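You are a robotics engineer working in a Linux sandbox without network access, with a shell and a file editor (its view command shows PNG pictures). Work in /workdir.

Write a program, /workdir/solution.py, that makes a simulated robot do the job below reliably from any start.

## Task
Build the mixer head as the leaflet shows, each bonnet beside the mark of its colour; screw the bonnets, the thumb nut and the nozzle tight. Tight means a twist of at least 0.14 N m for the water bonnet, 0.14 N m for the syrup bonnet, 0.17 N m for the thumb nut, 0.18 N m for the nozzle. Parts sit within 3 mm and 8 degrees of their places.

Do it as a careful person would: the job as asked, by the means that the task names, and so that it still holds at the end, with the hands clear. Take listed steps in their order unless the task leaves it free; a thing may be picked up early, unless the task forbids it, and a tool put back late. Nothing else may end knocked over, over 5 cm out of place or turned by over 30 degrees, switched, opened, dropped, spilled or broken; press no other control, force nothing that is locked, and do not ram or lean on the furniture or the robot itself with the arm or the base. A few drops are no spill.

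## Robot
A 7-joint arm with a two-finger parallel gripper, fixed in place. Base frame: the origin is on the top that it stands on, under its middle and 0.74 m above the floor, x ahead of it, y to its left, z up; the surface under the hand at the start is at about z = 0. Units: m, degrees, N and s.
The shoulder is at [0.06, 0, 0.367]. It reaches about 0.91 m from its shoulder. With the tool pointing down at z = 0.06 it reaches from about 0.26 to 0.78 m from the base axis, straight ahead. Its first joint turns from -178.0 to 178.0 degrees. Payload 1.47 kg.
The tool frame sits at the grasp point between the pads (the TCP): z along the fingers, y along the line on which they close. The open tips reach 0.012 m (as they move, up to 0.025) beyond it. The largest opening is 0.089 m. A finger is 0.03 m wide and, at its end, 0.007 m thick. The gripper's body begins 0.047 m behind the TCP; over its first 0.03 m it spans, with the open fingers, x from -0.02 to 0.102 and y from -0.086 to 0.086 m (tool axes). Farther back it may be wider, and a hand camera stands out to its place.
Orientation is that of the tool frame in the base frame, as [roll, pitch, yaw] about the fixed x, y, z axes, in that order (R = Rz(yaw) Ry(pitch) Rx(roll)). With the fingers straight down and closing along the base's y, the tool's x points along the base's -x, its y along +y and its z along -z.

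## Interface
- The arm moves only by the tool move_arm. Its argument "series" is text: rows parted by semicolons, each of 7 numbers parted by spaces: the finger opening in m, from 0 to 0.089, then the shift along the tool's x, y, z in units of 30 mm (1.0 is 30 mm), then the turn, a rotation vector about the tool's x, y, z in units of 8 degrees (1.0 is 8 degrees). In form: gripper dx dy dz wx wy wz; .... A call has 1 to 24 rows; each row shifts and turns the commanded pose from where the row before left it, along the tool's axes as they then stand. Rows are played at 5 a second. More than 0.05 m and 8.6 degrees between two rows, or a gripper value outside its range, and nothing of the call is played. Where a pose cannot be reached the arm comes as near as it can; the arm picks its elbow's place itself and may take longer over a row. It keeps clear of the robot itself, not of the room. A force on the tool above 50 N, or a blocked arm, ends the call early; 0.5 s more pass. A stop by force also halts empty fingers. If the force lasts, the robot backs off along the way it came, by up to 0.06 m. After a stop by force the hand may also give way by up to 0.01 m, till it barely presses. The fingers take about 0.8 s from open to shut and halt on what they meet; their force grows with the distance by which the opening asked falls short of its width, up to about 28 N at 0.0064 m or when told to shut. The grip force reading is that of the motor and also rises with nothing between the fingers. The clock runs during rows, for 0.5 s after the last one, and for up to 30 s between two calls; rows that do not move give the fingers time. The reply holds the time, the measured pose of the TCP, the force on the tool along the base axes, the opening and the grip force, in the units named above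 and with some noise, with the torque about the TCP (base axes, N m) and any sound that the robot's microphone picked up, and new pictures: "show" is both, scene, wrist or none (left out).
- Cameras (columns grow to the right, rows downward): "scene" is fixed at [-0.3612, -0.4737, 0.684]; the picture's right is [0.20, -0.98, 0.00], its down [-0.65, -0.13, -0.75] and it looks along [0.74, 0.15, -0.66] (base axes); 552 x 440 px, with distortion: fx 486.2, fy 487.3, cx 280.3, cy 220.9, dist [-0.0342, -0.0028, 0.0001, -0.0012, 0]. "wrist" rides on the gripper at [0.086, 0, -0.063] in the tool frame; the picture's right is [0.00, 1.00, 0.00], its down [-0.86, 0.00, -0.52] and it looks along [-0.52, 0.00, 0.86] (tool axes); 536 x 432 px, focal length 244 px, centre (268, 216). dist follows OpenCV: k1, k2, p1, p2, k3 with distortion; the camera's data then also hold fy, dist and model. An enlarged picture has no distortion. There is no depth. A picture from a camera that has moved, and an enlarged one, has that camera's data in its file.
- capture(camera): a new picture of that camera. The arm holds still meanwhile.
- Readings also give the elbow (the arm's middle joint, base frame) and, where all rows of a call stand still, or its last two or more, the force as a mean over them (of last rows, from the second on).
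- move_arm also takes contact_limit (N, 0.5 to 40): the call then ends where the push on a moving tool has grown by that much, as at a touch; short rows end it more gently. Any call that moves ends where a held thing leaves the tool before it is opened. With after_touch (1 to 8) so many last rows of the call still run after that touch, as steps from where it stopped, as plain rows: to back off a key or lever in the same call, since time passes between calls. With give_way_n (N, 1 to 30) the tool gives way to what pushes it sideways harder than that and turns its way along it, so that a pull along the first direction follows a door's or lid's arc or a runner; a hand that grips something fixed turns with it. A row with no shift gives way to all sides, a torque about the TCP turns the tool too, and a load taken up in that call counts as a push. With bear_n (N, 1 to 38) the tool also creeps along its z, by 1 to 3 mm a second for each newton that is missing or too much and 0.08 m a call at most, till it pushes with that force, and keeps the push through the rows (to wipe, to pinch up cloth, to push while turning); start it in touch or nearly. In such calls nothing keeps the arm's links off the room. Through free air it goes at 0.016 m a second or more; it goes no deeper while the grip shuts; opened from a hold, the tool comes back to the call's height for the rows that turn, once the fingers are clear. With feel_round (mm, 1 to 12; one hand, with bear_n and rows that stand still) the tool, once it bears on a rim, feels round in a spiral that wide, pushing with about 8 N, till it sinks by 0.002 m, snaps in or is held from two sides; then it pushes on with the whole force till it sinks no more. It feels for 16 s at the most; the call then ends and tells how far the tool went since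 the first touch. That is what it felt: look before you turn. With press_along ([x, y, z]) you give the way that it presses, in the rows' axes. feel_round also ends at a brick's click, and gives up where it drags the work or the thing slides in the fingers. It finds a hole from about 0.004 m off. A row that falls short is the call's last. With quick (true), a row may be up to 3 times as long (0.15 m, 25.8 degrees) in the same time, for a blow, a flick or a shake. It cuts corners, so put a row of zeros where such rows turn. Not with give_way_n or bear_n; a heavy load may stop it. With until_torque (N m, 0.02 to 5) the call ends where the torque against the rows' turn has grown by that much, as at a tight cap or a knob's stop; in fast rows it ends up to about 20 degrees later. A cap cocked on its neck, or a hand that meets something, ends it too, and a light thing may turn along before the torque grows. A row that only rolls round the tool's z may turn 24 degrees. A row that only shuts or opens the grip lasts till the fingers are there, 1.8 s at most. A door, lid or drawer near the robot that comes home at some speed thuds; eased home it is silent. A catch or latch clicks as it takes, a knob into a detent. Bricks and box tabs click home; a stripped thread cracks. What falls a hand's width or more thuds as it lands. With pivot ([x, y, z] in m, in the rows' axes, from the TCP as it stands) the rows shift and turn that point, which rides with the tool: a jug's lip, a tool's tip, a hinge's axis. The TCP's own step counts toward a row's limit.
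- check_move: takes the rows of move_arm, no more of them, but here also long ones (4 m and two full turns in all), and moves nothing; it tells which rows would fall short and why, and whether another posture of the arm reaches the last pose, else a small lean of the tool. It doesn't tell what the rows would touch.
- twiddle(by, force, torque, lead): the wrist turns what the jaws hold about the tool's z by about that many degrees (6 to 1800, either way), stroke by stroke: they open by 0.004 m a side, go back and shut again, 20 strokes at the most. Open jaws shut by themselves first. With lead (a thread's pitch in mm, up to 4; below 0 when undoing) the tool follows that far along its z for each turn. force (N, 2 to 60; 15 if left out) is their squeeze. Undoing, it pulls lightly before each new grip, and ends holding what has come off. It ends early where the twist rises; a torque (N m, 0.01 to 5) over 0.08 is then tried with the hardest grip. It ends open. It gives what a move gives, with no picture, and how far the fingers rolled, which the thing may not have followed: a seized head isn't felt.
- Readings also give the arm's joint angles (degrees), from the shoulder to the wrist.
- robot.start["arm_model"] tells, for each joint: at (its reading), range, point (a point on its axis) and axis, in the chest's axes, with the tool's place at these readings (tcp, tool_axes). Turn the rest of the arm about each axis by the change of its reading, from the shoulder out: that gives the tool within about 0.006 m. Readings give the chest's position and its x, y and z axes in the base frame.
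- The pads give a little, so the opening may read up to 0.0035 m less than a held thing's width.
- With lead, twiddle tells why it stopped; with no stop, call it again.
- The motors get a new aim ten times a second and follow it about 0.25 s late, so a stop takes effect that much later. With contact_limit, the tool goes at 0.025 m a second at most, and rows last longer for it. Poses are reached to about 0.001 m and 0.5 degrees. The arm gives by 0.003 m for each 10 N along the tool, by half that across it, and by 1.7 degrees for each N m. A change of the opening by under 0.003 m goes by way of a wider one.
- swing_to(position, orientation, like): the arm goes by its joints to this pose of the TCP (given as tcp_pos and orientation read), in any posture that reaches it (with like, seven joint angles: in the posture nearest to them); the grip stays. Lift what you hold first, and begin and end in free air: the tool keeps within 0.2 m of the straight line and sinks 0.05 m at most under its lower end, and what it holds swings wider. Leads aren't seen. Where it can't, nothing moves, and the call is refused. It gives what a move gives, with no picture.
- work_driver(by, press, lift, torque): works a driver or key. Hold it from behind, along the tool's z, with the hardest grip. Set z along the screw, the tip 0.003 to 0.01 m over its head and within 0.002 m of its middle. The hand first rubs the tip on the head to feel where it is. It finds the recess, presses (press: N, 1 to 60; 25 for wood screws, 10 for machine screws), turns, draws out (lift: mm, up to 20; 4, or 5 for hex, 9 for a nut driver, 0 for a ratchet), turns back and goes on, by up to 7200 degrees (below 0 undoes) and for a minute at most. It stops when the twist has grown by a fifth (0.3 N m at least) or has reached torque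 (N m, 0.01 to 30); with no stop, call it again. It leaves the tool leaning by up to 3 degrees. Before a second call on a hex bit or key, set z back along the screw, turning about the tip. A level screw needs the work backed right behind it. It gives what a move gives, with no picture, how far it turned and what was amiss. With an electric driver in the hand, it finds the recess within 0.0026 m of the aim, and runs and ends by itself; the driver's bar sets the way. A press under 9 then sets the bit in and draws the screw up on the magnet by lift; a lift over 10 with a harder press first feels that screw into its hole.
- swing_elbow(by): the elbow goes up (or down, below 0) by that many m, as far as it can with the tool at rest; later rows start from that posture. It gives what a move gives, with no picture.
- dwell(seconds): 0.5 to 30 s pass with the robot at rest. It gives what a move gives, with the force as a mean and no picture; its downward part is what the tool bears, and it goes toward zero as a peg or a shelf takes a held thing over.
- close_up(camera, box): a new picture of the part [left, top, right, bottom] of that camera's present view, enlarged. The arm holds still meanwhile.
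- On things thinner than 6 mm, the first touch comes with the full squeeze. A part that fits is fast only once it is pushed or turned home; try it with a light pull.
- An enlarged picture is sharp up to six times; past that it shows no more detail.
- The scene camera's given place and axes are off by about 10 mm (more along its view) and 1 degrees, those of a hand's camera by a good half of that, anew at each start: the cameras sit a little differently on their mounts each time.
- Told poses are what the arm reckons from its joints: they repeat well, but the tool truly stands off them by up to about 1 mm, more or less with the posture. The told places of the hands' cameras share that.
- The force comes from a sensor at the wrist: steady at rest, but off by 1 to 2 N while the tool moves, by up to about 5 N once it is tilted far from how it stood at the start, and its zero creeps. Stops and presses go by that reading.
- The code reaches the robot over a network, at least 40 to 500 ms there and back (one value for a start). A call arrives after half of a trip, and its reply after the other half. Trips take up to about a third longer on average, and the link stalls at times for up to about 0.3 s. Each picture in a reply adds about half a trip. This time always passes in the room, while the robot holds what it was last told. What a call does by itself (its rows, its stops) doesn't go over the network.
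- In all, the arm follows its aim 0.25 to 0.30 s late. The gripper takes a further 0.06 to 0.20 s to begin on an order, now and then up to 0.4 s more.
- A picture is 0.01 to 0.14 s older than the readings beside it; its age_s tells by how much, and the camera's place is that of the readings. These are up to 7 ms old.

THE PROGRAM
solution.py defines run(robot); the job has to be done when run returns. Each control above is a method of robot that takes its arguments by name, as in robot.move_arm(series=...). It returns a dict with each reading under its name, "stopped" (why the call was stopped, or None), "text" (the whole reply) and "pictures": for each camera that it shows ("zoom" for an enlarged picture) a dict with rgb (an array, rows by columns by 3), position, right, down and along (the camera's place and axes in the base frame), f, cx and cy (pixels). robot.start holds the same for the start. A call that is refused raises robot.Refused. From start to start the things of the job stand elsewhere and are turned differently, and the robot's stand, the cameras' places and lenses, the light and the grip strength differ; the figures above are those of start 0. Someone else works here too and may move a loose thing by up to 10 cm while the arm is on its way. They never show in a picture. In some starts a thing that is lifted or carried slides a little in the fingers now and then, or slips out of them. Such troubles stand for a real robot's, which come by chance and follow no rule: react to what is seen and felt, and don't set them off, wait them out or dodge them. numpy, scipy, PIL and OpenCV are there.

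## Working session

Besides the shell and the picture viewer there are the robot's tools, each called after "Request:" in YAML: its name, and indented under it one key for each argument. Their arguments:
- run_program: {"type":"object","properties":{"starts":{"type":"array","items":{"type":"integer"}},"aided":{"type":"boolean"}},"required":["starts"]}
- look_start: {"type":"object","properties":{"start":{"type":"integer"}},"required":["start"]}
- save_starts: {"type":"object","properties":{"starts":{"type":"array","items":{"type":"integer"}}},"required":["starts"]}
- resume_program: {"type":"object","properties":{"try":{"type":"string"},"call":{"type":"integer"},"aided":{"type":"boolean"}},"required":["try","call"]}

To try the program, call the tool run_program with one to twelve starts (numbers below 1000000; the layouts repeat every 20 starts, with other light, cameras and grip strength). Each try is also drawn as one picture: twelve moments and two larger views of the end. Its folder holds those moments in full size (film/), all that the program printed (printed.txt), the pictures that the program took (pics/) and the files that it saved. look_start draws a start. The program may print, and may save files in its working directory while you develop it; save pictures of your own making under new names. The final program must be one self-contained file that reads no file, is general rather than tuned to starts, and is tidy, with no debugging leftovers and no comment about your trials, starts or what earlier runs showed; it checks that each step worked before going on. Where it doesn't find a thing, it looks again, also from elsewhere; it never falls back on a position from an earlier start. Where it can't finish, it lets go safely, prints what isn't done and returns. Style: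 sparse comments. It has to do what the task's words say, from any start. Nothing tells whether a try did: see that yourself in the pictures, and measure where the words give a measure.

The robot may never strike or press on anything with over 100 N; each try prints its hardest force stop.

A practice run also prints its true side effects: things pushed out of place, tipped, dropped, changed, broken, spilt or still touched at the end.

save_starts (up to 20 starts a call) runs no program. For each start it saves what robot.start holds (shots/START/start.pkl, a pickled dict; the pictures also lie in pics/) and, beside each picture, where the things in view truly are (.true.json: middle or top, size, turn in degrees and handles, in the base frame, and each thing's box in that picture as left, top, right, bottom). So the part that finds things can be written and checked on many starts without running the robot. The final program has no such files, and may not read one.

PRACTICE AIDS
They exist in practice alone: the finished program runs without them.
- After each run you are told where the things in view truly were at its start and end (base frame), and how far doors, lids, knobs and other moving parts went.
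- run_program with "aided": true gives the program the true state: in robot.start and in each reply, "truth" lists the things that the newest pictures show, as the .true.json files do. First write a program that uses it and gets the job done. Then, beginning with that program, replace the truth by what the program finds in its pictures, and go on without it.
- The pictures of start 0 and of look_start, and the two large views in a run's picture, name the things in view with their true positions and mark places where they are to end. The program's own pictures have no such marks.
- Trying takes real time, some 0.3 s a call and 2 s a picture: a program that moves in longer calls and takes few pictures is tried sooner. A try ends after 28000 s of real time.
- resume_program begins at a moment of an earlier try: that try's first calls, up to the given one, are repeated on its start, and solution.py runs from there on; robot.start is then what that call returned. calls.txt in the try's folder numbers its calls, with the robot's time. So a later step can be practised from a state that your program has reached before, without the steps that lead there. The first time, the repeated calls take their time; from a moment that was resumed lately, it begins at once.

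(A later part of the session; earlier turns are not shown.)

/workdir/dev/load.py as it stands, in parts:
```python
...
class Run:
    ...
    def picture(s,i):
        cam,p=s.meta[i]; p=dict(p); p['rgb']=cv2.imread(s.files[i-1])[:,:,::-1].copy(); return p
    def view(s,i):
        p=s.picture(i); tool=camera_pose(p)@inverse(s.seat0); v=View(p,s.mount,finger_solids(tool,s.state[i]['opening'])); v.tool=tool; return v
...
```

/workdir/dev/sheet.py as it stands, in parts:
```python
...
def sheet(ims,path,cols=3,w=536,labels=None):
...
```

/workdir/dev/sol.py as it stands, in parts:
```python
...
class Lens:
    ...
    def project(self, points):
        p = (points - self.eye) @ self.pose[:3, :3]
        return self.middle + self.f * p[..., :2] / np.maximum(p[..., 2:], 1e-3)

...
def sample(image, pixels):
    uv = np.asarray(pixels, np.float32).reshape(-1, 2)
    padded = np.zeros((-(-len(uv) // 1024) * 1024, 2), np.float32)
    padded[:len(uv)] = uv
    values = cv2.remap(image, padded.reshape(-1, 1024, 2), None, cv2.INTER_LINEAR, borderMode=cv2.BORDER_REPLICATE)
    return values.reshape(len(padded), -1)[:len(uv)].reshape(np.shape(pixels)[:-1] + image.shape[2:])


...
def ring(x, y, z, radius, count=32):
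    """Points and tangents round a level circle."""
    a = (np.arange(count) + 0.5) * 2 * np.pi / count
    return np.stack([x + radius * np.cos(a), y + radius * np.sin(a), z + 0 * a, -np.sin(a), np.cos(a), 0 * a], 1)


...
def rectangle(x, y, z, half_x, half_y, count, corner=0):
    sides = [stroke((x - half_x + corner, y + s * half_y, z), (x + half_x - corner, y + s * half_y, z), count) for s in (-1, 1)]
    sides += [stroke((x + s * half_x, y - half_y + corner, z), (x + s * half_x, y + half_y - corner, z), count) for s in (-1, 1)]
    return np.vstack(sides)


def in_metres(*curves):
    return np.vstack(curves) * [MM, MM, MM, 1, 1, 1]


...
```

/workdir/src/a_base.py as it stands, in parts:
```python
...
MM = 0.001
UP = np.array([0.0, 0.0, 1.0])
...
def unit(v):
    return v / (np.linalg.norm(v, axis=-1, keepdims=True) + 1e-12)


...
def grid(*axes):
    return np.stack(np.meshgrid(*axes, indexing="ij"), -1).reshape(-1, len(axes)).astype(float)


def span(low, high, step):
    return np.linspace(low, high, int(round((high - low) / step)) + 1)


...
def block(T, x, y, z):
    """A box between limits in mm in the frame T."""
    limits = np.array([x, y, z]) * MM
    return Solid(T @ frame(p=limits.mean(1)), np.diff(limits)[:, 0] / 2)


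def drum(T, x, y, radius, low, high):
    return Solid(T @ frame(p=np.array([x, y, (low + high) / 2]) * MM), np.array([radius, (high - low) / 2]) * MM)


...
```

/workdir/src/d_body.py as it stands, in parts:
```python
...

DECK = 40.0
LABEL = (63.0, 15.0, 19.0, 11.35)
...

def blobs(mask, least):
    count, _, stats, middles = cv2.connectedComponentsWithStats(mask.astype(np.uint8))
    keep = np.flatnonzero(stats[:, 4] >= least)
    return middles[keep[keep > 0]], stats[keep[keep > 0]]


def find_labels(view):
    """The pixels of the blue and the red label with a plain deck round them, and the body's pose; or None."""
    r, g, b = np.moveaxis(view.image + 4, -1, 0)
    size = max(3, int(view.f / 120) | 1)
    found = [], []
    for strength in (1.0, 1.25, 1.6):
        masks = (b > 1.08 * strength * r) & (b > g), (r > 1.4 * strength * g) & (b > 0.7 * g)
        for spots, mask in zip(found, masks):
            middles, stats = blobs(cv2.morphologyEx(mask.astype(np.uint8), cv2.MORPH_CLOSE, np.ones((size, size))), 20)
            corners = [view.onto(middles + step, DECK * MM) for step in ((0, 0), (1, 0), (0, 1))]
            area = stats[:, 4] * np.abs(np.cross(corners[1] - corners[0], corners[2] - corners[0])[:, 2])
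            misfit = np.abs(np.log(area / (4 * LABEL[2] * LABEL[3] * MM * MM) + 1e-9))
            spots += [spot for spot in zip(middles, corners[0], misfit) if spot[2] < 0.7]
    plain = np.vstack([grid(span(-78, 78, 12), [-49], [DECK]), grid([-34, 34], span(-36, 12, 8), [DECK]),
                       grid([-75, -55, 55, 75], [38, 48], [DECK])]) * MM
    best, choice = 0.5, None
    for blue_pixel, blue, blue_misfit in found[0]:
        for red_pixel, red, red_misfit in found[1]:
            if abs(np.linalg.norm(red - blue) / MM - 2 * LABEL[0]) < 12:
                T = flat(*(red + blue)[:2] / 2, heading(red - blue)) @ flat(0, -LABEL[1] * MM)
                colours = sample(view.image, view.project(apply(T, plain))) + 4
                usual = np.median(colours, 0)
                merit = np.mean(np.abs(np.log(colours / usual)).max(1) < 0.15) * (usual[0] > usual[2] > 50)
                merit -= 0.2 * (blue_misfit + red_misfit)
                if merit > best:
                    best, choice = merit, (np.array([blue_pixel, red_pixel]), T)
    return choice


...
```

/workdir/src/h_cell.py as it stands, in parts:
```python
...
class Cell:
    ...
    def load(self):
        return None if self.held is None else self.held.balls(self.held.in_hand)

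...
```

View /workdir/start0/pics/000_scene.png

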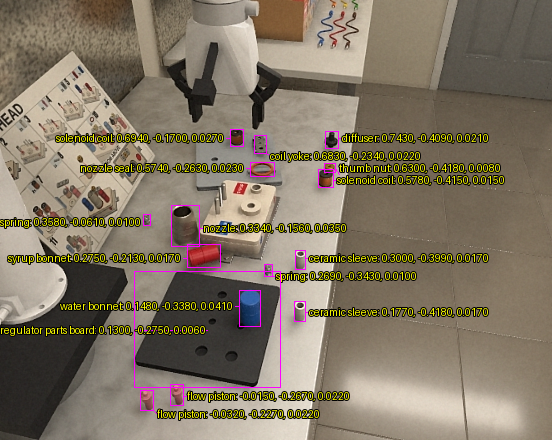

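```bash
cd /workdir; cat dev/load.py dev/rec.py dev/build.py dev/x3.py dev/sheet.py dev/bodycal2.py; cat runs/007_start6/trace.txt | cut -c1-200; ls runs/007_start6 runs/007_start6/pics | head -60
```

```text
import pickle,cv2,numpy as np,glob,json
from sol import *
from sheet import sheet
np.set_printoptions(precision=2,suppress=True,linewidth=220)
class Run:
    def __init__(s,name):
        s.dir=f'/workdir/runs/{name}'; s.log=pickle.load(open(s.dir+'/log.pkl','rb')); s.start=s.log[0][1]
        s.data=[l for l in s.log if l[0]=='data']; s.meta={}; op=s.start['opening']; s.state={}
        st=s.start; s.files=[f for f in sorted(glob.glob(s.dir+'/pics/*.png'),key=lambda f:int(f.split('/')[-1].split('_')[0])) if not f.split('/')[-1].startswith('000_')]
        for l in s.log:
            if l[0]=='call':
                if 'opening' in l[3]: st=l[3]
                if l[4]: s.meta[l[5]]=list(l[4].items())[0]; s.state[l[5]]=st
        c=[d for d in s.data if d[1]=='calibrated']
        if c: s.mount,s.body,s.ncal=c[-1][2]['mount'],c[-1][2]['body'],c[-1][3]
        else: s.mount=np.eye(4)
        j=json.load(open(s.dir+'/pics/000_wrist.json')); p0={k:np.array(v) if isinstance(v,list) else v for k,v in j.items()}
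        T=frame(Rotation.from_euler('xyz',s.start['orientation'],degrees=True).as_matrix(),s.start['tcp_pos']); s.seat0=inverse(T)@camera_pose(p0)
    def picture(s,i):
        cam,p=s.meta[i]; p=dict(p); p['rgb']=cv2.imread(s.files[i-1])[:,:,::-1].copy(); return p
    def view(s,i):
        p=s.picture(i); tool=camera_pose(p)@inverse(s.seat0); v=View(p,s.mount,finger_solids(tool,s.state[i]['opening'])); v.tool=tool; return v
def dots(v,pts,scale=1,col=(0,255,0),im=None):
    if im is None: im=cv2.resize(v.rgb,None,fx=scale,fy=scale,interpolation=cv2.INTER_CUBIC)
    for u in v.project(pts):
        q=((u+.5)*scale-.5).round().astype(int); cv2.circle(im,(int(q[0]),int(q[1])),1,col,-1)
    return im
import pickle as _pk, time as _tm, traceback as _tb
_LOG=[]; _TXT=[]
def trace(*a,**k):
    with np.printoptions(precision=2,suppress=True,linewidth=250):
        _TXT.append('[%d p%d %.0fs] '%(_Rec.calls,_Rec.pics,_Rec.t)+' '.join(('%.2f'%x if isinstance(x,float) else str(x)) for x in a))
    if k: _LOG.append(('data',a[0],k,_Rec.pics))
class _Rec:
    calls=0; pics=0; t=0.0
    def __init__(s,r): s._r=r; s.start=r.start; s.Refused=r.Refused; _LOG.append(('start',{k:v for k,v in r.start.items() if k!='pictures'}))
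    def __getattr__(s,n):
        def f(**k):
            t=_tm.time(); _Rec.calls+=1
            try: r=getattr(s._r,n)(**k)
            except s.Refused as e: _LOG.append(('refused',n,k,str(e))); trace('REFUSED',n,e); raise
            if r.get('pictures'): _Rec.pics+=1
            _Rec.t=r.get('time_s',_Rec.t); s.truth=r.get('truth',getattr(s,'truth',None))
            _LOG.append(('call',n,k,{a:b for a,b in r.items() if a!='pictures'},{c:{a:b for a,b in p.items() if a!='rgb'} for c,p in (r.get('pictures') or {}).items()},_Rec.pics,_tm.time()-t))
            if r.get('stopped'): trace('   stop:',r['stopped'][:150])
            return r
        return f
_run=run
def run(robot):
    t=_tm.time(); c=_tm.process_time()
    try: _run(_Rec(robot))
    except Exception: trace(_tb.format_exc()); print(_tb.format_exc()[-600:])
    finally:
        print('real %.0f cpu %.0f pics %d'%(_tm.time()-t,_tm.process_time()-c,_Rec.pics))
        _pk.dump(_LOG,open('log.pkl','wb')); open('trace.txt','w').write('\n'.join(_TXT)+'\n')
import sys,glob,os
os.chdir('/workdir')
# usage: build.py [final] [extra files...]
args=sys.argv[1:]; final='final' in args
s=''.join(open(f).read() for f in sorted(glob.glob('src/*.py')))
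if final:
    s=''.join(l for l in s.splitlines(True) if not l.strip().startswith('trace('))
else:
    for f in args: s+='\n'+open(f).read()
    s+='\n'+open('dev/rec.py').read()
open('solution.py','w').write(s)
open('dev/sol.py','w').write(''.join(open(f).read() for f in sorted(glob.glob('src/*.py')))+'\ndef trace(*a,**k):\n    if VERBOSE: print(*a)\nVERBOSE=False\n')
def run(robot):
    c=Cell(robot); c.calibrate(); vs=c.survey(); trace('survey done',len(vs))
    th=[t for t in robot.start['truth'] if t['name'].split()[-1] not in('board','leaflet') and .3<np.hypot(*t['centre'][:2])<.72]
    rng=np.random.default_rng(int(abs(c.body[0,3])*1e4))
    c.furniture=body_solids(c.body)+leaflet_zone(c.body)+[drum(np.eye(4),t['centre'][0]/MM,t['centre'][1]/MM,max(t['size'])/2/MM,0,t['centre'][2]/MM+max(t['size'])/2/MM) for t in robot.start['truth'] if t['name'].split()[-1] not in('board','leaflet')]
    w=np.array([1 if any(k in t['name'] for k in('sleeve','piston','spring','coil ','bonnet')) and 'yoke' not in t['name'] else 2.5 for t in th])*[4 if t['tilt'] else 1 for t in th]
    for i in rng.choice(len(th),3,replace=False,p=w/w.sum()):
        t=th[i]; X=np.array(t['centre']); a=rng.uniform(0,360)
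        for slant,d,b in((25,.16,0),(62,.22,120),(45,.16,240)):
            try:
                c.travel(c.sight(X,d+X[2]*0.5,slant,toward=about('z',a+b)[:,0])); v=c.shoot(c.around(X,max(t['size'])*.7+.008)); trace('part',t['name'],thing=t)
            except Trouble as e: trace('skip',e)
import cv2,numpy as np
def sheet(ims,path,cols=3,w=536,labels=None):
    h=int(w*432/536); out=[]
    for i,im in enumerate(ims):
        im=cv2.resize(np.ascontiguousarray(im[:,:,::-1]),(w,h),interpolation=cv2.INTER_CUBIC if w>im.shape[1] else cv2.INTER_AREA)
        if labels: cv2.putText(im,str(labels[i]),(4,16),0,0.5,(0,255,255),1)
        out.append(im)
    while len(out)%cols: out.append(np.zeros_like(out[0]))
    cv2.imwrite(path,np.vstack([np.hstack(out[i:i+cols]) for i in range(0,len(out),cols)]))
from load import *
G=dict(H=40,lx=63,ly=15,lw=19,lh=11.35,sx=63,sy=-19,sh=9,sri=9.1,by=-23,bh=11,bro=19.8,bri=7.55,W=87.5,D=57,px=23,py=38.5,pr=4.7,sr=2.8,ph=39,sth=48,sro=11.6,fw=98,fd=67,fh=4)
K=list(G)
def sides(c,r,z0,z1,eye,n=8):
    d=eye[:2]-c; D=np.linalg.norm(d); a=np.arctan2(d[1],d[0]); b=np.arccos(min(1,r/D))
    return [stroke([c[0]+r*np.cos(a+s*b),c[1]+r*np.sin(a+s*b),z0],[c[0]+r*np.cos(a+s*b),c[1]+r*np.sin(a+s*b),z1],n) for s in(1,-1)]
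def model(g,eye,st):
    g=dict(zip(K,g)); H=g['H']
    L=[rectangle(s*g['lx'],g['ly'],H,g['lw'],g['lh'],12) for s in(-1,1)]+[ring(s*g['sx'],g['sy'],H+g['sh'],g['sri']) for s in(-1,1)]+[ring(0,g['by'],H+g['bh'],g['bri']),ring(0,g['by'],H+g['bh'],g['bro'])]
    if st:
        L+=[rectangle(0,0,H-.7,g['W'],g['D'],8,14)]+[ring(s*g['sx'],g['sy'],H+g['sh']-.3,g['sro'],12) for s in(-1,1)]
        for s in(-1,1): L+=sides(np.array([s*g['px'],g['py']]),g['pr'],H+8,H+34,eye)+[ring(s*g['px'],g['py'],H+g['ph'],3.4,12)]
        L+=sides(np.array([0,g['py']]),g['sr'],H+8,H+44,eye)+[ring(0,g['py'],H+g['sth'],2.0,10)]
        if st>1: L+=[rectangle(0,0,g['fh'],g['fw'],g['fd'],6,5)]
    return in_metres(*L)
names=sys.argv[1:] if (sys:=__import__('sys')) and len(sys.argv)>1 else ['007_start%d'%s for s in(6,7,9,10,14,17,19)]
runs=[Run(n) for n in names]; g=np.array([G[k] for k in K],float); ng=len(g); X=np.zeros((len(runs),9))
V=[]
for r in runs:
    vs=[r.view(i) for i in range(1,r.ncal+11)]
    V.append([v for v in vs if v.inside(v.project(apply(r.body,BODY_EDGES[:,:3]))).mean()>.45])
print([len(v) for v in V])
def setup(r,x,v): v.pose=v.told@r.mount@nudge(x[:6]); return r.body@flat(x[6],x[7],np.degrees(x[8]))
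for st,reach in((0,8),(0,6),(0,6),(0,4),(0,3),(1,4),(1,4),(1,3),(2,5),(2,3),(1,2),(1,2)):
    N=ng+9*len(runs); A=np.zeros((N,N)); b=np.zeros(N); allr=[]
    for k,r in enumerate(runs):
        for v in V[k]:
            T=setup(r,X[k],v); eye=apply(inverse(T),v.eye)/MM
            P,Tn=placed(T,model(g,eye,st)); u,n,w=v.edges(P,Tn,reach)
            if st>1: w=w*~hidden(P,v.eye,body_solids(T)[:1])
            def f(z):
                T=setup(r,z[ng:],v); return ((v.project(apply(T,model(z[:ng],eye,st)[:,:3]))-u)*n).sum(1)*w
            z=np.r_[g,X[k]]; r0=f(z); J=np.array([(f(z+d)-r0)/1e-6 for d in np.eye(len(z))*1e-6]).T
            W=1/(1+(r0/(reach*.25))**2); idx=np.r_[np.arange(ng),ng+9*k+np.arange(9)]
            A[np.ix_(idx,idx)]+=J.T@(J*W[:,None]); b[idx]+=J.T@(r0*W); allr.append(r0[w>.5])
    A+=np.diag(np.r_[np.full(ng,.05),np.tile([1e3]*9,len(runs))]); s=-np.linalg.solve(A,b); g+=s[:ng]; X+=s[ng:].reshape(-1,9)
print('med',np.median(abs(np.concatenate(allr))),{k:round(float(a),2) for k,a in zip(K,g)})
out={}
for k,r in enumerate(runs):
    M=r.mount@nudge(X[k,:6]); print(names[k],M[:3,3]/MM,Rotation.from_matrix(M[:3,:3]).as_rotvec(degrees=True)); out[names[k]]=(M,setup(r,X[k],V[k][0]))
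pickle.dump(out,open('../tmp/cal2.pkl','wb'))
v=V[0][2]; T=setup(runs[0],X[0],v); v2=V[0][1]; setup(runs[0],X[0],v2)
sheet([dots(w,apply(T,model(g,apply(inverse(T),w.eye)/MM,2)[:,:3]),2) for w in (v,v2)],'../tmp/a.png',2,950)
[8 p4 12s] calibrated [-3.77 -5.85 10.87] [499.02  44.78] 0.04 0.19
[28 p14 33s] survey done 10
[30 p15 35s] part thumb nut
[33 p16 39s] part thumb nut
[36 p17 44s] part thumb nut
[38 p18 47s] part syrup bonnet
[40 p19 50s] part syrup bonnet
[42 p20 54s] part syrup bonnet
[45 p21 58s] part ceramic sleeve
[47 p22 61s] part ceramic sleeve
[51 p23 67s] part ceramic sleeve
runs/007_start6:
calls.txt
film
film.png
log.pkl
pics
printed.txt
solution.py
trace.txt

runs/007_start6/pics:
000_scene.json
000_scene.png
000_wrist.json
000_wrist.png
002_zoom.json
002_zoom.png
005_zoom.json
005_zoom.png
007_zoom.json
007_zoom.png
010_zoom.json
010_zoom.png
012_zoom.json
012_zoom.png
014_zoom.json
014_zoom.png
017_zoom.json
017_zoom.png
019_zoom.json
019_zoom.png
021_zoom.json
021_zoom.png
024_zoom.json
024_zoom.png
026_zoom.json
026_zoom.png
028_zoom.json
028_zoom.png
031_zoom.json
031_zoom.png
033_zoom.json
033_zoom.png
035_zoom.json
035_zoom.png
039_zoom.json
039_zoom.png
043_zoom.json
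043_zoom.png
045_zoom.json
045_zoom.png
048_zoom.json
048_zoom.png
050_zoom.json
050_zoom.png
054_zoom.json
054_zoom.png
056_zoom.json
056_zoom.png
061_zoom.json
```

```bash
cd /workdir/dev; sed -i 's/^G=dict.*/G=dict(H=40,lx=63,ly=15,lw=19,lh=11.35,sx=63,sy=-19,sh=9,sri=9.1,by=-23,bh=11,bro=19.8,bri=7.55,W=92,D=60,px=24,py=40,pr=5,sr=3,ph=41,sth=51,sro=12.3,fw=103,fd=70,fh=4)/' bodycal2.py; time python3 bodycal2.py
```

```text
[7, 7, 7, 8, 6, 6, 8]
med 0.2241049110674903 {'H': 40.44, 'lx': 66.02, 'ly': 15.71, 'lw': 19.92, 'lh': 11.88, 'sx': 65.95, 'sy': -20.02, 'sh': 9.42, 'sri': 9.49, 'by': -24.03, 'bh': 11.34, 'bro': 20.75, 'bri': 7.88, 'W': 91.84, 'D': 59.79, 'px': 23.98, 'py': 40.2, 'pr': 4.89, 'sr': 2.92, 'ph': 39.85, 'sth': 49.75, 'sro': 12.33, 'fw': 102.1, 'fd': 69.34, 'fh': 5.7}
007_start6 [-4.74 -5.06 -1.51] [-0.29 -0.42  0.04]
007_start7 [-5.28 -4.12  5.11] [0.5  0.11 0.3 ]
007_start9 [ 2.52  0.52 -1.53] [ 0.66  0.65 -0.32]
007_start10 [ 2.3  -2.57 -6.46] [ 0.7  0.2 -0.7]
007_start14 [-3.7   1.7   1.13] [0.16 0.04 0.56]
007_start17 [-4.04  4.06  8.33] [0.14 0.1  0.13]
007_start19 [-2.03 -0.18  2.97] [0.05 0.38 0.22]
real	0m11.857s
user	0m11.941s
sys	0m0.115s
```

View /workdir/tmp/a.png

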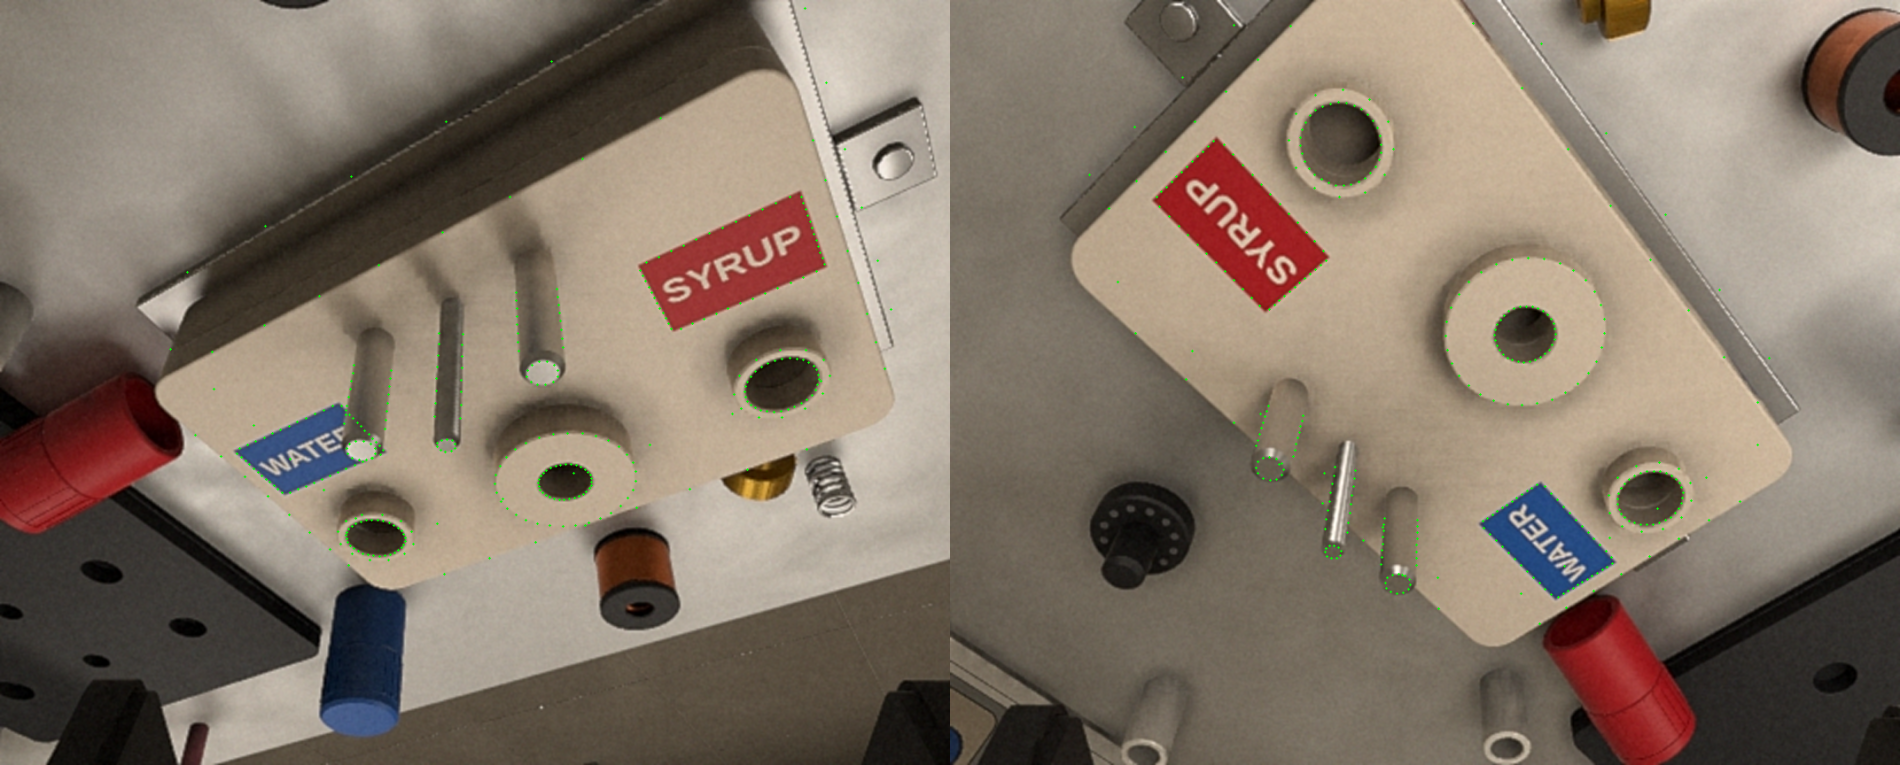

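```bash
cd /workdir; python3 - <<'E'
import re
s=open('src/d_body.py').read()
a=s.index('DECK = 40.0'); b=s.index('def blobs')
s=s[:a]+'''DECK, SOCKET_TOP, BOSS_TOP, POST_TOP, STUD_TOP = 40.0, 50.0, 52.0, 80.0, 90.0
LABEL = (66.0, 15.75, 19.95, 11.9)
SOCKET, BOSS, POST = (66.0, -20.0), (0.0, -24.0), (24.0, 40.0)
BODY_EDGES = in_metres(*[rectangle(s * LABEL[0], LABEL[1], DECK + 0.45, *LABEL[2:], 12) for s in (-1, 1)],
                       *[ring(s * SOCKET[0], SOCKET[1], SOCKET_TOP - 0.1, 9.5) for s in (-1, 1)],
                       ring(*BOSS, BOSS_TOP - 0.2, 7.9), ring(*BOSS, BOSS_TOP - 0.2, 20.75))
LABEL_MIDDLES = np.array([[-LABEL[0], LABEL[1], DECK], [LABEL[0], LABEL[1], DECK]]) * MM


def body_solids(T):
    return [block(T, (-92, 92), (-60, 60), (0, DECK)), block(T, (-103, 103), (-70, 70), (0, 6)),
            block(T, (-127, 127), (-13, 13), (0, 9)), drum(T, *BOSS, 21, DECK, BOSS_TOP),
            drum(T, 0, POST[1], 3, DECK, STUD_TOP),
            *[drum(T, s * SOCKET[0], SOCKET[1], 12.5, DECK, SOCKET_TOP) for s in (-1, 1)],
            *[drum(T, s * POST[0], POST[1], 5, DECK, POST_TOP) for s in (-1, 1)]]


'''+s[b:]
s=s.replace('''grid(span(-78, 78, 12), [-49], [DECK]), grid([-34, 34], span(-36, 12, 8), [DECK]),
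                       grid([-75, -55, 55, 75], [38, 48], [DECK])''','''grid(span(-80, 80, 13), [-52], [DECK]), grid([-35, 35], span(-38, 12, 8), [DECK]),
                       grid([-78, -57, 57, 78], [40, 50], [DECK])''')
open('src/d_body.py','w').write(s)
E
python3 dev/build.py dev/x3.py; cd dev; python3 - <<'E'
from load import *
r=Run('007_start3')
vs=[r.view(i) for i in range(1,8)]
print([find_labels(v) is not None for v in vs])
sheet([v.rgb for v in vs[:6]],'../tmp/a.png',3,450)
E
```

```text
[True, True, True, True, True, True, True]
```

View /workdir/tmp/a.png

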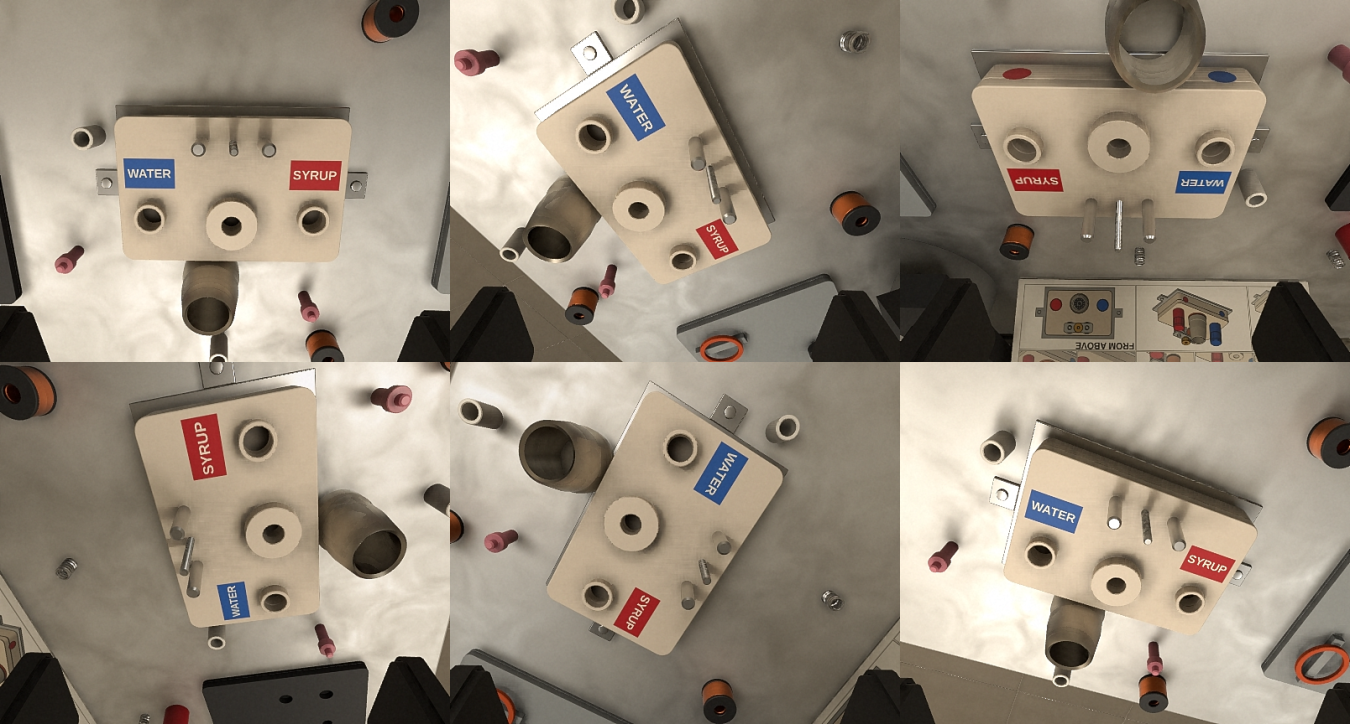

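```bash
cd /workdir/dev; python3 - <<'E'
from load import *
cal=pickle.load(open('../tmp/cal2.pkl','rb'))
by={}
for s in (6,7,9,10,14,17,19):
    r=Run('007_start%d'%s)
    for d in r.data:
        if d[1]=='part': by.setdefault(d[2]['thing']['name'],[]).append((s,d[3],d[2]['thing']['tilt']))
for k,v in by.items(): print(k,v)
ims=[];lab=[]
for k in ('thumb nut','flow piston','diffuser'):
    for s,i,t in by.get(k,[])[:6]:
        ims.append(Run('007_start%d'%s).picture(i)['rgb']); lab.append(f'{s}/{i}')
sheet(ims,'../tmp/a.png',6,320,lab)
E
```

```text
thumb nut [(6, 15, 90), (6, 16, 90), (6, 17, 90)]
syrup bonnet [(6, 18, 76), (6, 19, 76), (6, 20, 76)]
ceramic sleeve [(6, 21, 0), (6, 22, 0), (6, 23, 0), (10, 18, 90), (10, 19, 90), (10, 20, 90), (14, 21, 0), (14, 22, 0), (14, 23, 0)]
nozzle [(7, 16, 6), (7, 17, 6), (7, 18, 6), (17, 17, 0), (17, 18, 0), (17, 19, 0)]
solenoid coil [(7, 19, 0), (7, 20, 0), (7, 21, 0), (9, 15, 0), (9, 16, 0), (9, 17, 0), (10, 21, 0), (10, 22, 0), (10, 23, 0), (19, 21, 0), (19, 22, 0), (19, 23, 0)]
flow piston [(7, 22, 0), (7, 23, 0), (7, 24, 0), (14, 18, 0), (14, 19, 0), (14, 20, 0), (17, 14, 85), (17, 15, 85), (17, 16, 85)]
spring [(9, 18, 0), (9, 19, 0), (9, 20, 0), (19, 15, 90), (19, 16, 90), (19, 17, 90)]
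water bonnet [(9, 21, 90), (9, 22, 90), (9, 23, 90)]
nozzle seal [(10, 15, 0), (10, 16, 0), (10, 17, 0), (14, 15, 0), (14, 16, 0), (14, 17, 0), (17, 20, 0), (17, 21, 0), (17, 22, 0), (19, 18, 0), (19, 19, 0), (19, 20, 0)]
```

View /workdir/tmp/a.png

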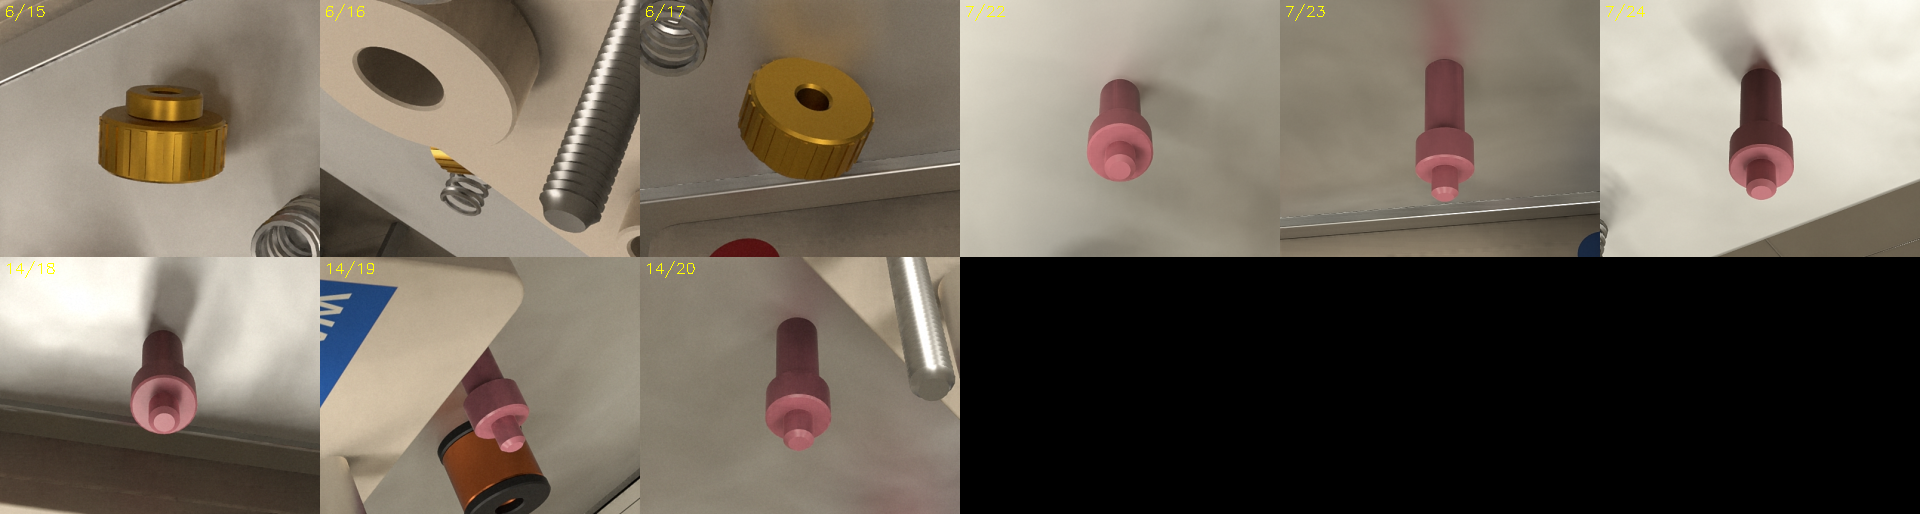

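```bash
cd /workdir/dev; python3 - <<'E'
from load import *
L=[(10,18),(10,19),(10,20),(6,21),(6,22),(14,22),(9,18),(9,19),(9,20),(19,15),(19,16),(19,17),(9,21),(9,22),(9,23),(6,18),(6,19),(6,20),(17,17),(17,18),(17,19),(10,15),(10,16),(14,16)]
R={s:Run('007_start%d'%s) for s in (6,7,9,10,14,17,19)}
sheet([R[s].picture(i)['rgb'] for s,i in L],'../tmp/a.png',6,330,[f'{s}/{i}' for s,i in L])
E
```

```text
(no output)
```

View /workdir/tmp/a.png

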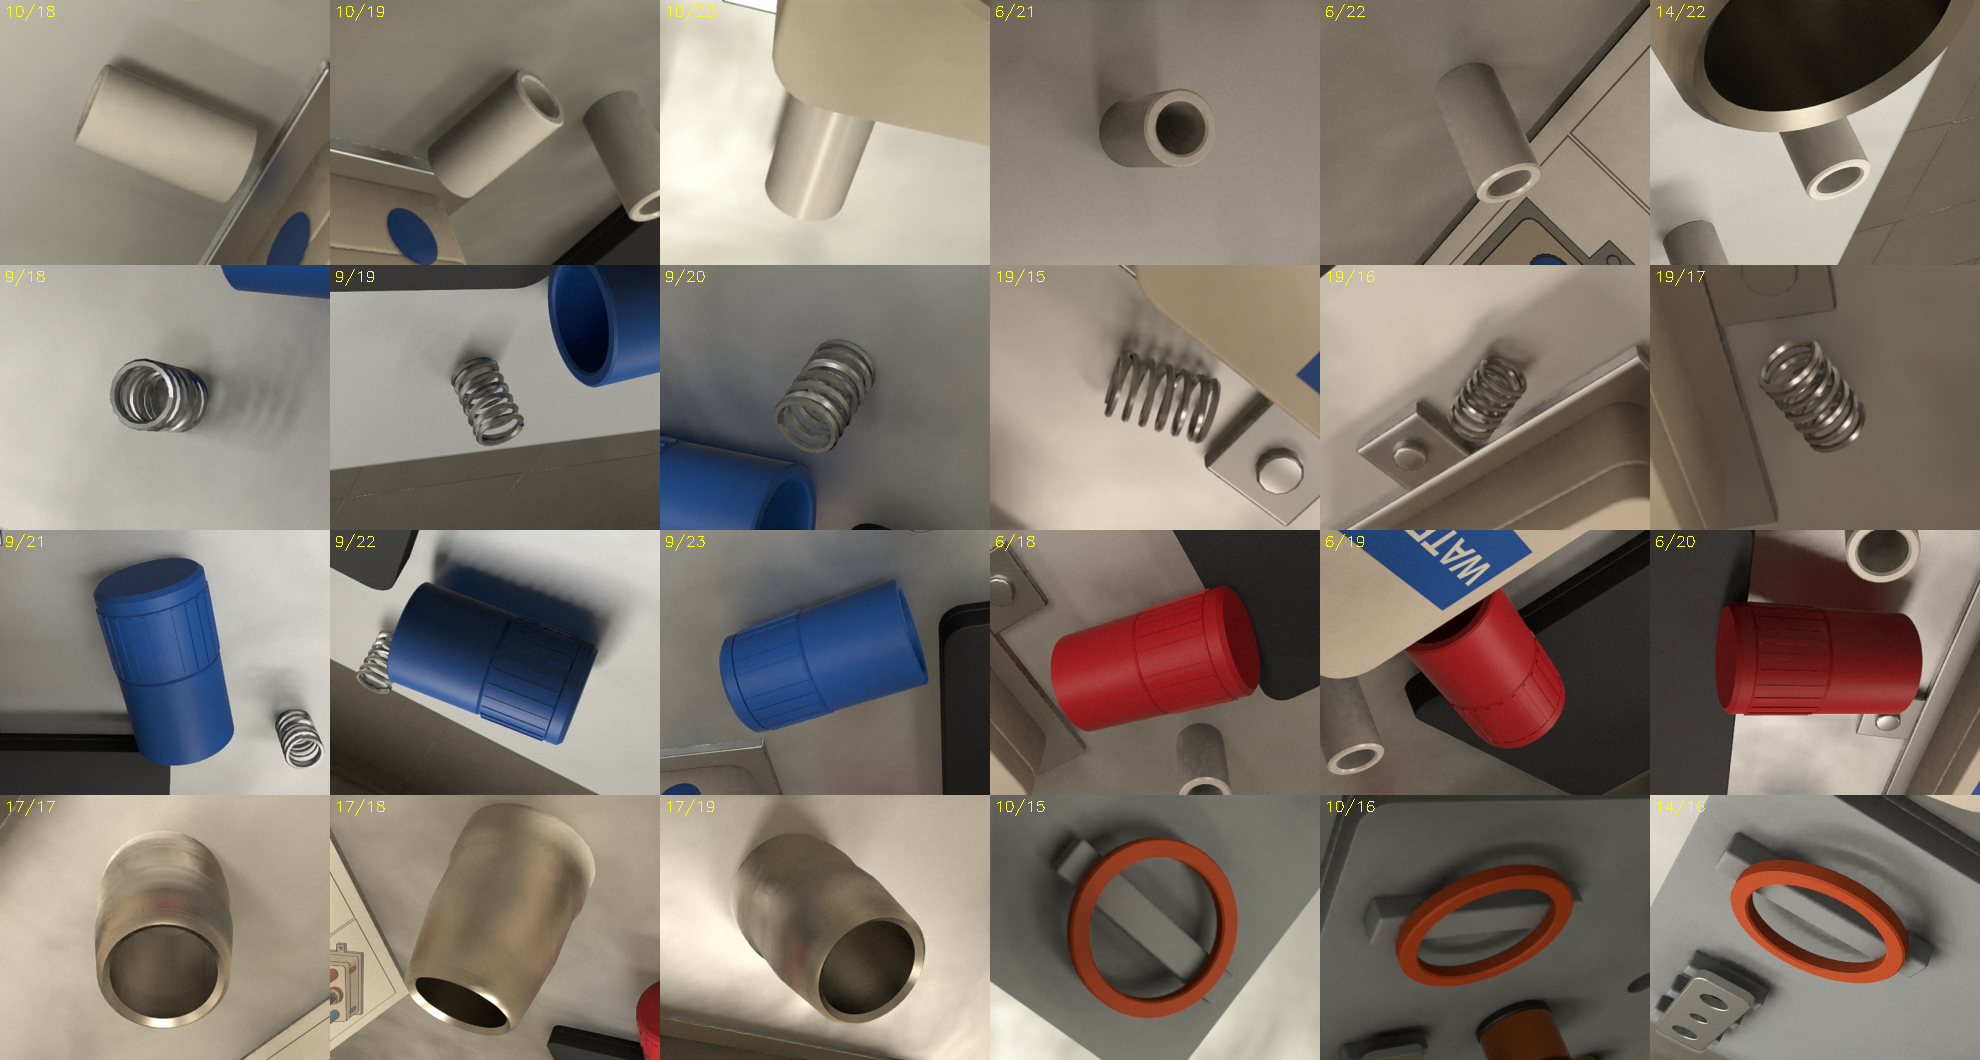

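```bash
cd /workdir; python3 - <<'E'
import json,glob
for s in (6,17,9,3):
    t=json.load(open(glob.glob(f'shots/{s}/pics/*scene*.true.json')[0]))
    t=t if isinstance(t,list) else t.get('things',t)
    for x in t:
        if x.get('tilt') or 'board' in x['name'] or 'leaf' in x['name'] or 'yoke' in x['name'] or 'seal' in x['name']: print(s,x)
E
cd dev; python3 - <<'E'
from load import *
cal=pickle.load(open('../tmp/cal2.pkl','rb'))
def rect(s,i,rad,h,k=7):
    n='007_start%d'%s; r=Run(n); r.mount=cal[n][0]; v=r.view(i); t=[d for d in r.data if d[1]=='part' and d[3]==i][0][2]['thing']
    c=np.array(t['centre']); d=v.eye-c; d[2]=0; e=unit(np.cross(UP,d))
    zz,xx=np.meshgrid(np.arange(h+8,-8,-1/k),np.arange(-rad,rad,1/k),indexing='ij')
    P=c*[1,1,0]+xx[...,None]*MM*e+zz[...,None]*MM*UP
    im=sample(v.rgb,v.project(P)).copy()
    for z in range(0,h+1,10): im[int((h+8-z)*k),::3]=(0,255,0)
    for x in range(-rad+rad%10,rad,10): im[::3,int((x+rad)*k)]=(0,255,0)
    return im
ims=[rect(17,18,35,80),rect(17,19,35,80),rect(7,17,35,80),rect(7,23,15,80),rect(7,20,25,80)]
cv2.imwrite('../tmp/a.png',np.hstack(ims)[:,:,::-1])
E
```

```text
6 {'name': 'coil yoke', 'centre': [0.862, 0.014, 0.022], 'size': [0.08, 0.024, 0.004], 'yaw': 8.0, 'tilt': 0, 'foot_top_z': [0.02, 0.024], 'box': [387, 351, 442, 386]}
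6 {'name': 'nozzle seal', 'centre': [0.749, 0.005, 0.023], 'size': [0.054, 0.054, 0.005], 'yaw': 8.0, 'tilt': 0, 'foot_top_z': [0.02, 0.025], 'box': [332, 319, 367, 348]}
6 {'name': 'syrup bonnet', 'centre': [0.353, 0.085, 0.023], 'size': [0.033, 0.033, 0.057], 'yaw': -136.0, 'tilt': 76, 'foot_top_z': [-0.004, 0.049], 'box': [193, 189, 223, 220]}
6 {'name': 'thumb nut', 'centre': [0.547, -0.045, 0.012], 'size': [0.025, 0.025, 0.016], 'yaw': -26.0, 'tilt': 90, 'foot_top_z': [-0.005, 0.028], 'box': [228, 287, 241, 304]}
6 {'name': 'regulator parts board', 'centre': [0.23, 0.025, 0.006], 'size': [0.2, 0.2, 0.012], 'yaw': 0.0, 'tilt': 0, 'foot_top_z': [0.0, 0.012], 'box': [76, 159, 212, 251]}
17 {'name': 'flow piston', 'centre': [0.578, 0.28, 0.007], 'size': [0.016, 0.016, 0.043], 'yaw': 81.0, 'tilt': 85, 'foot_top_z': [-0.006, 0.02], 'box': [219, 274, 237, 289]}
17 {'name': 'coil yoke', 'centre': [0.117, 0.354, 0.022], 'size': [0.08, 0.024, 0.004], 'yaw': 156.0, 'tilt': 0, 'foot_top_z': [0.02, 0.024], 'box': [344, 162, 373, 177]}
17 {'name': 'nozzle seal', 'centre': [0.217, 0.302, 0.023], 'size': [0.054, 0.054, 0.005], 'yaw': 156.0, 'tilt': 0, 'foot_top_z': [0.02, 0.025], 'box': [310, 177, 333, 192]}
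17 {'name': 'syrup bonnet', 'centre': [0.591, 0.232, 0.017], 'size': [0.033, 0.033, 0.057], 'yaw': 93.0, 'tilt': 90, 'foot_top_z': [-0.006, 0.039], 'box': [188, 259, 218, 290]}
17 {'name': 'nozzle parts board', 'centre': [0.133, 0.279, 0.01], 'size': [0.22, 0.2, 0.02], 'yaw': 156.0, 'tilt': 0, 'foot_top_z': [0.0, 0.02], 'box': [271, 139, 386, 207]}
9 {'name': 'coil yoke', 'centre': [0.815, -0.183, 0.022], 'size': [0.08, 0.024, 0.004], 'yaw': 11.0, 'tilt': 0, 'foot_top_z': [0.02, 0.024], 'box': [389, 315, 429, 345]}
9 {'name': 'nozzle seal', 'centre': [0.702, -0.197, 0.023], 'size': [0.054, 0.054, 0.005], 'yaw': 11.0, 'tilt': 0, 'foot_top_z': [0.02, 0.025], 'box': [351, 286, 378, 307]}
9 {'name': 'water bonnet', 'centre': [0.318, -0.323, 0.017], 'size': [0.033, 0.033, 0.057], 'yaw': 103.0, 'tilt': 90, 'foot_top_z': [-0.007, 0.04], 'box': [210, 212, 234, 233]}
9 {'name': 'syrup bonnet', 'centre': [0.311, -0.16, 0.017], 'size': [0.033, 0.033, 0.057], 'yaw': 25.0, 'tilt': 90, 'foot_top_z': [-0.001, 0.034], 'box': [263, 188, 284, 207]}
9 {'name': 'regulator parts board', 'centre': [0.18, -0.225, 0.006], 'size': [0.2, 0.2, 0.012], 'yaw': 0.0, 'tilt': 0, 'foot_top_z': [0.0, 0.012], 'box': [182, 158, 276, 216]}
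3 {'name': 'coil yoke', 'centre': [0.321, 0.054, 0.022], 'size': [0.08, 0.024, 0.004], 'yaw': 90.0, 'tilt': 0, 'foot_top_z': [0.02, 0.024], 'box': [360, 169, 384, 187]}
3 {'name': 'nozzle seal', 'centre': [0.314, -0.059, 0.023], 'size': [0.054, 0.054, 0.005], 'yaw': 90.0, 'tilt': 0, 'foot_top_z': [0.02, 0.025], 'box': [335, 190, 356, 205]}
3 {'name': 'nozzle', 'centre': [0.344, -0.318, 0.038], 'size': [0.052, 0.052, 0.07], 'yaw': -103.0, 'tilt': 7, 'foot_top_z': [-0.001, 0.076], 'box': [274, 238, 300, 275]}
3 {'name': 'mixer head leaflet', 'centre': [-0.081, -0.363, 0.133], 'size': [0.42, 0.193, 0.265], 'yaw': 90.0, 'tilt': 0, 'foot_top_z': [0.0, 0.265], 'box': [30, 64, 235, 258]}
```

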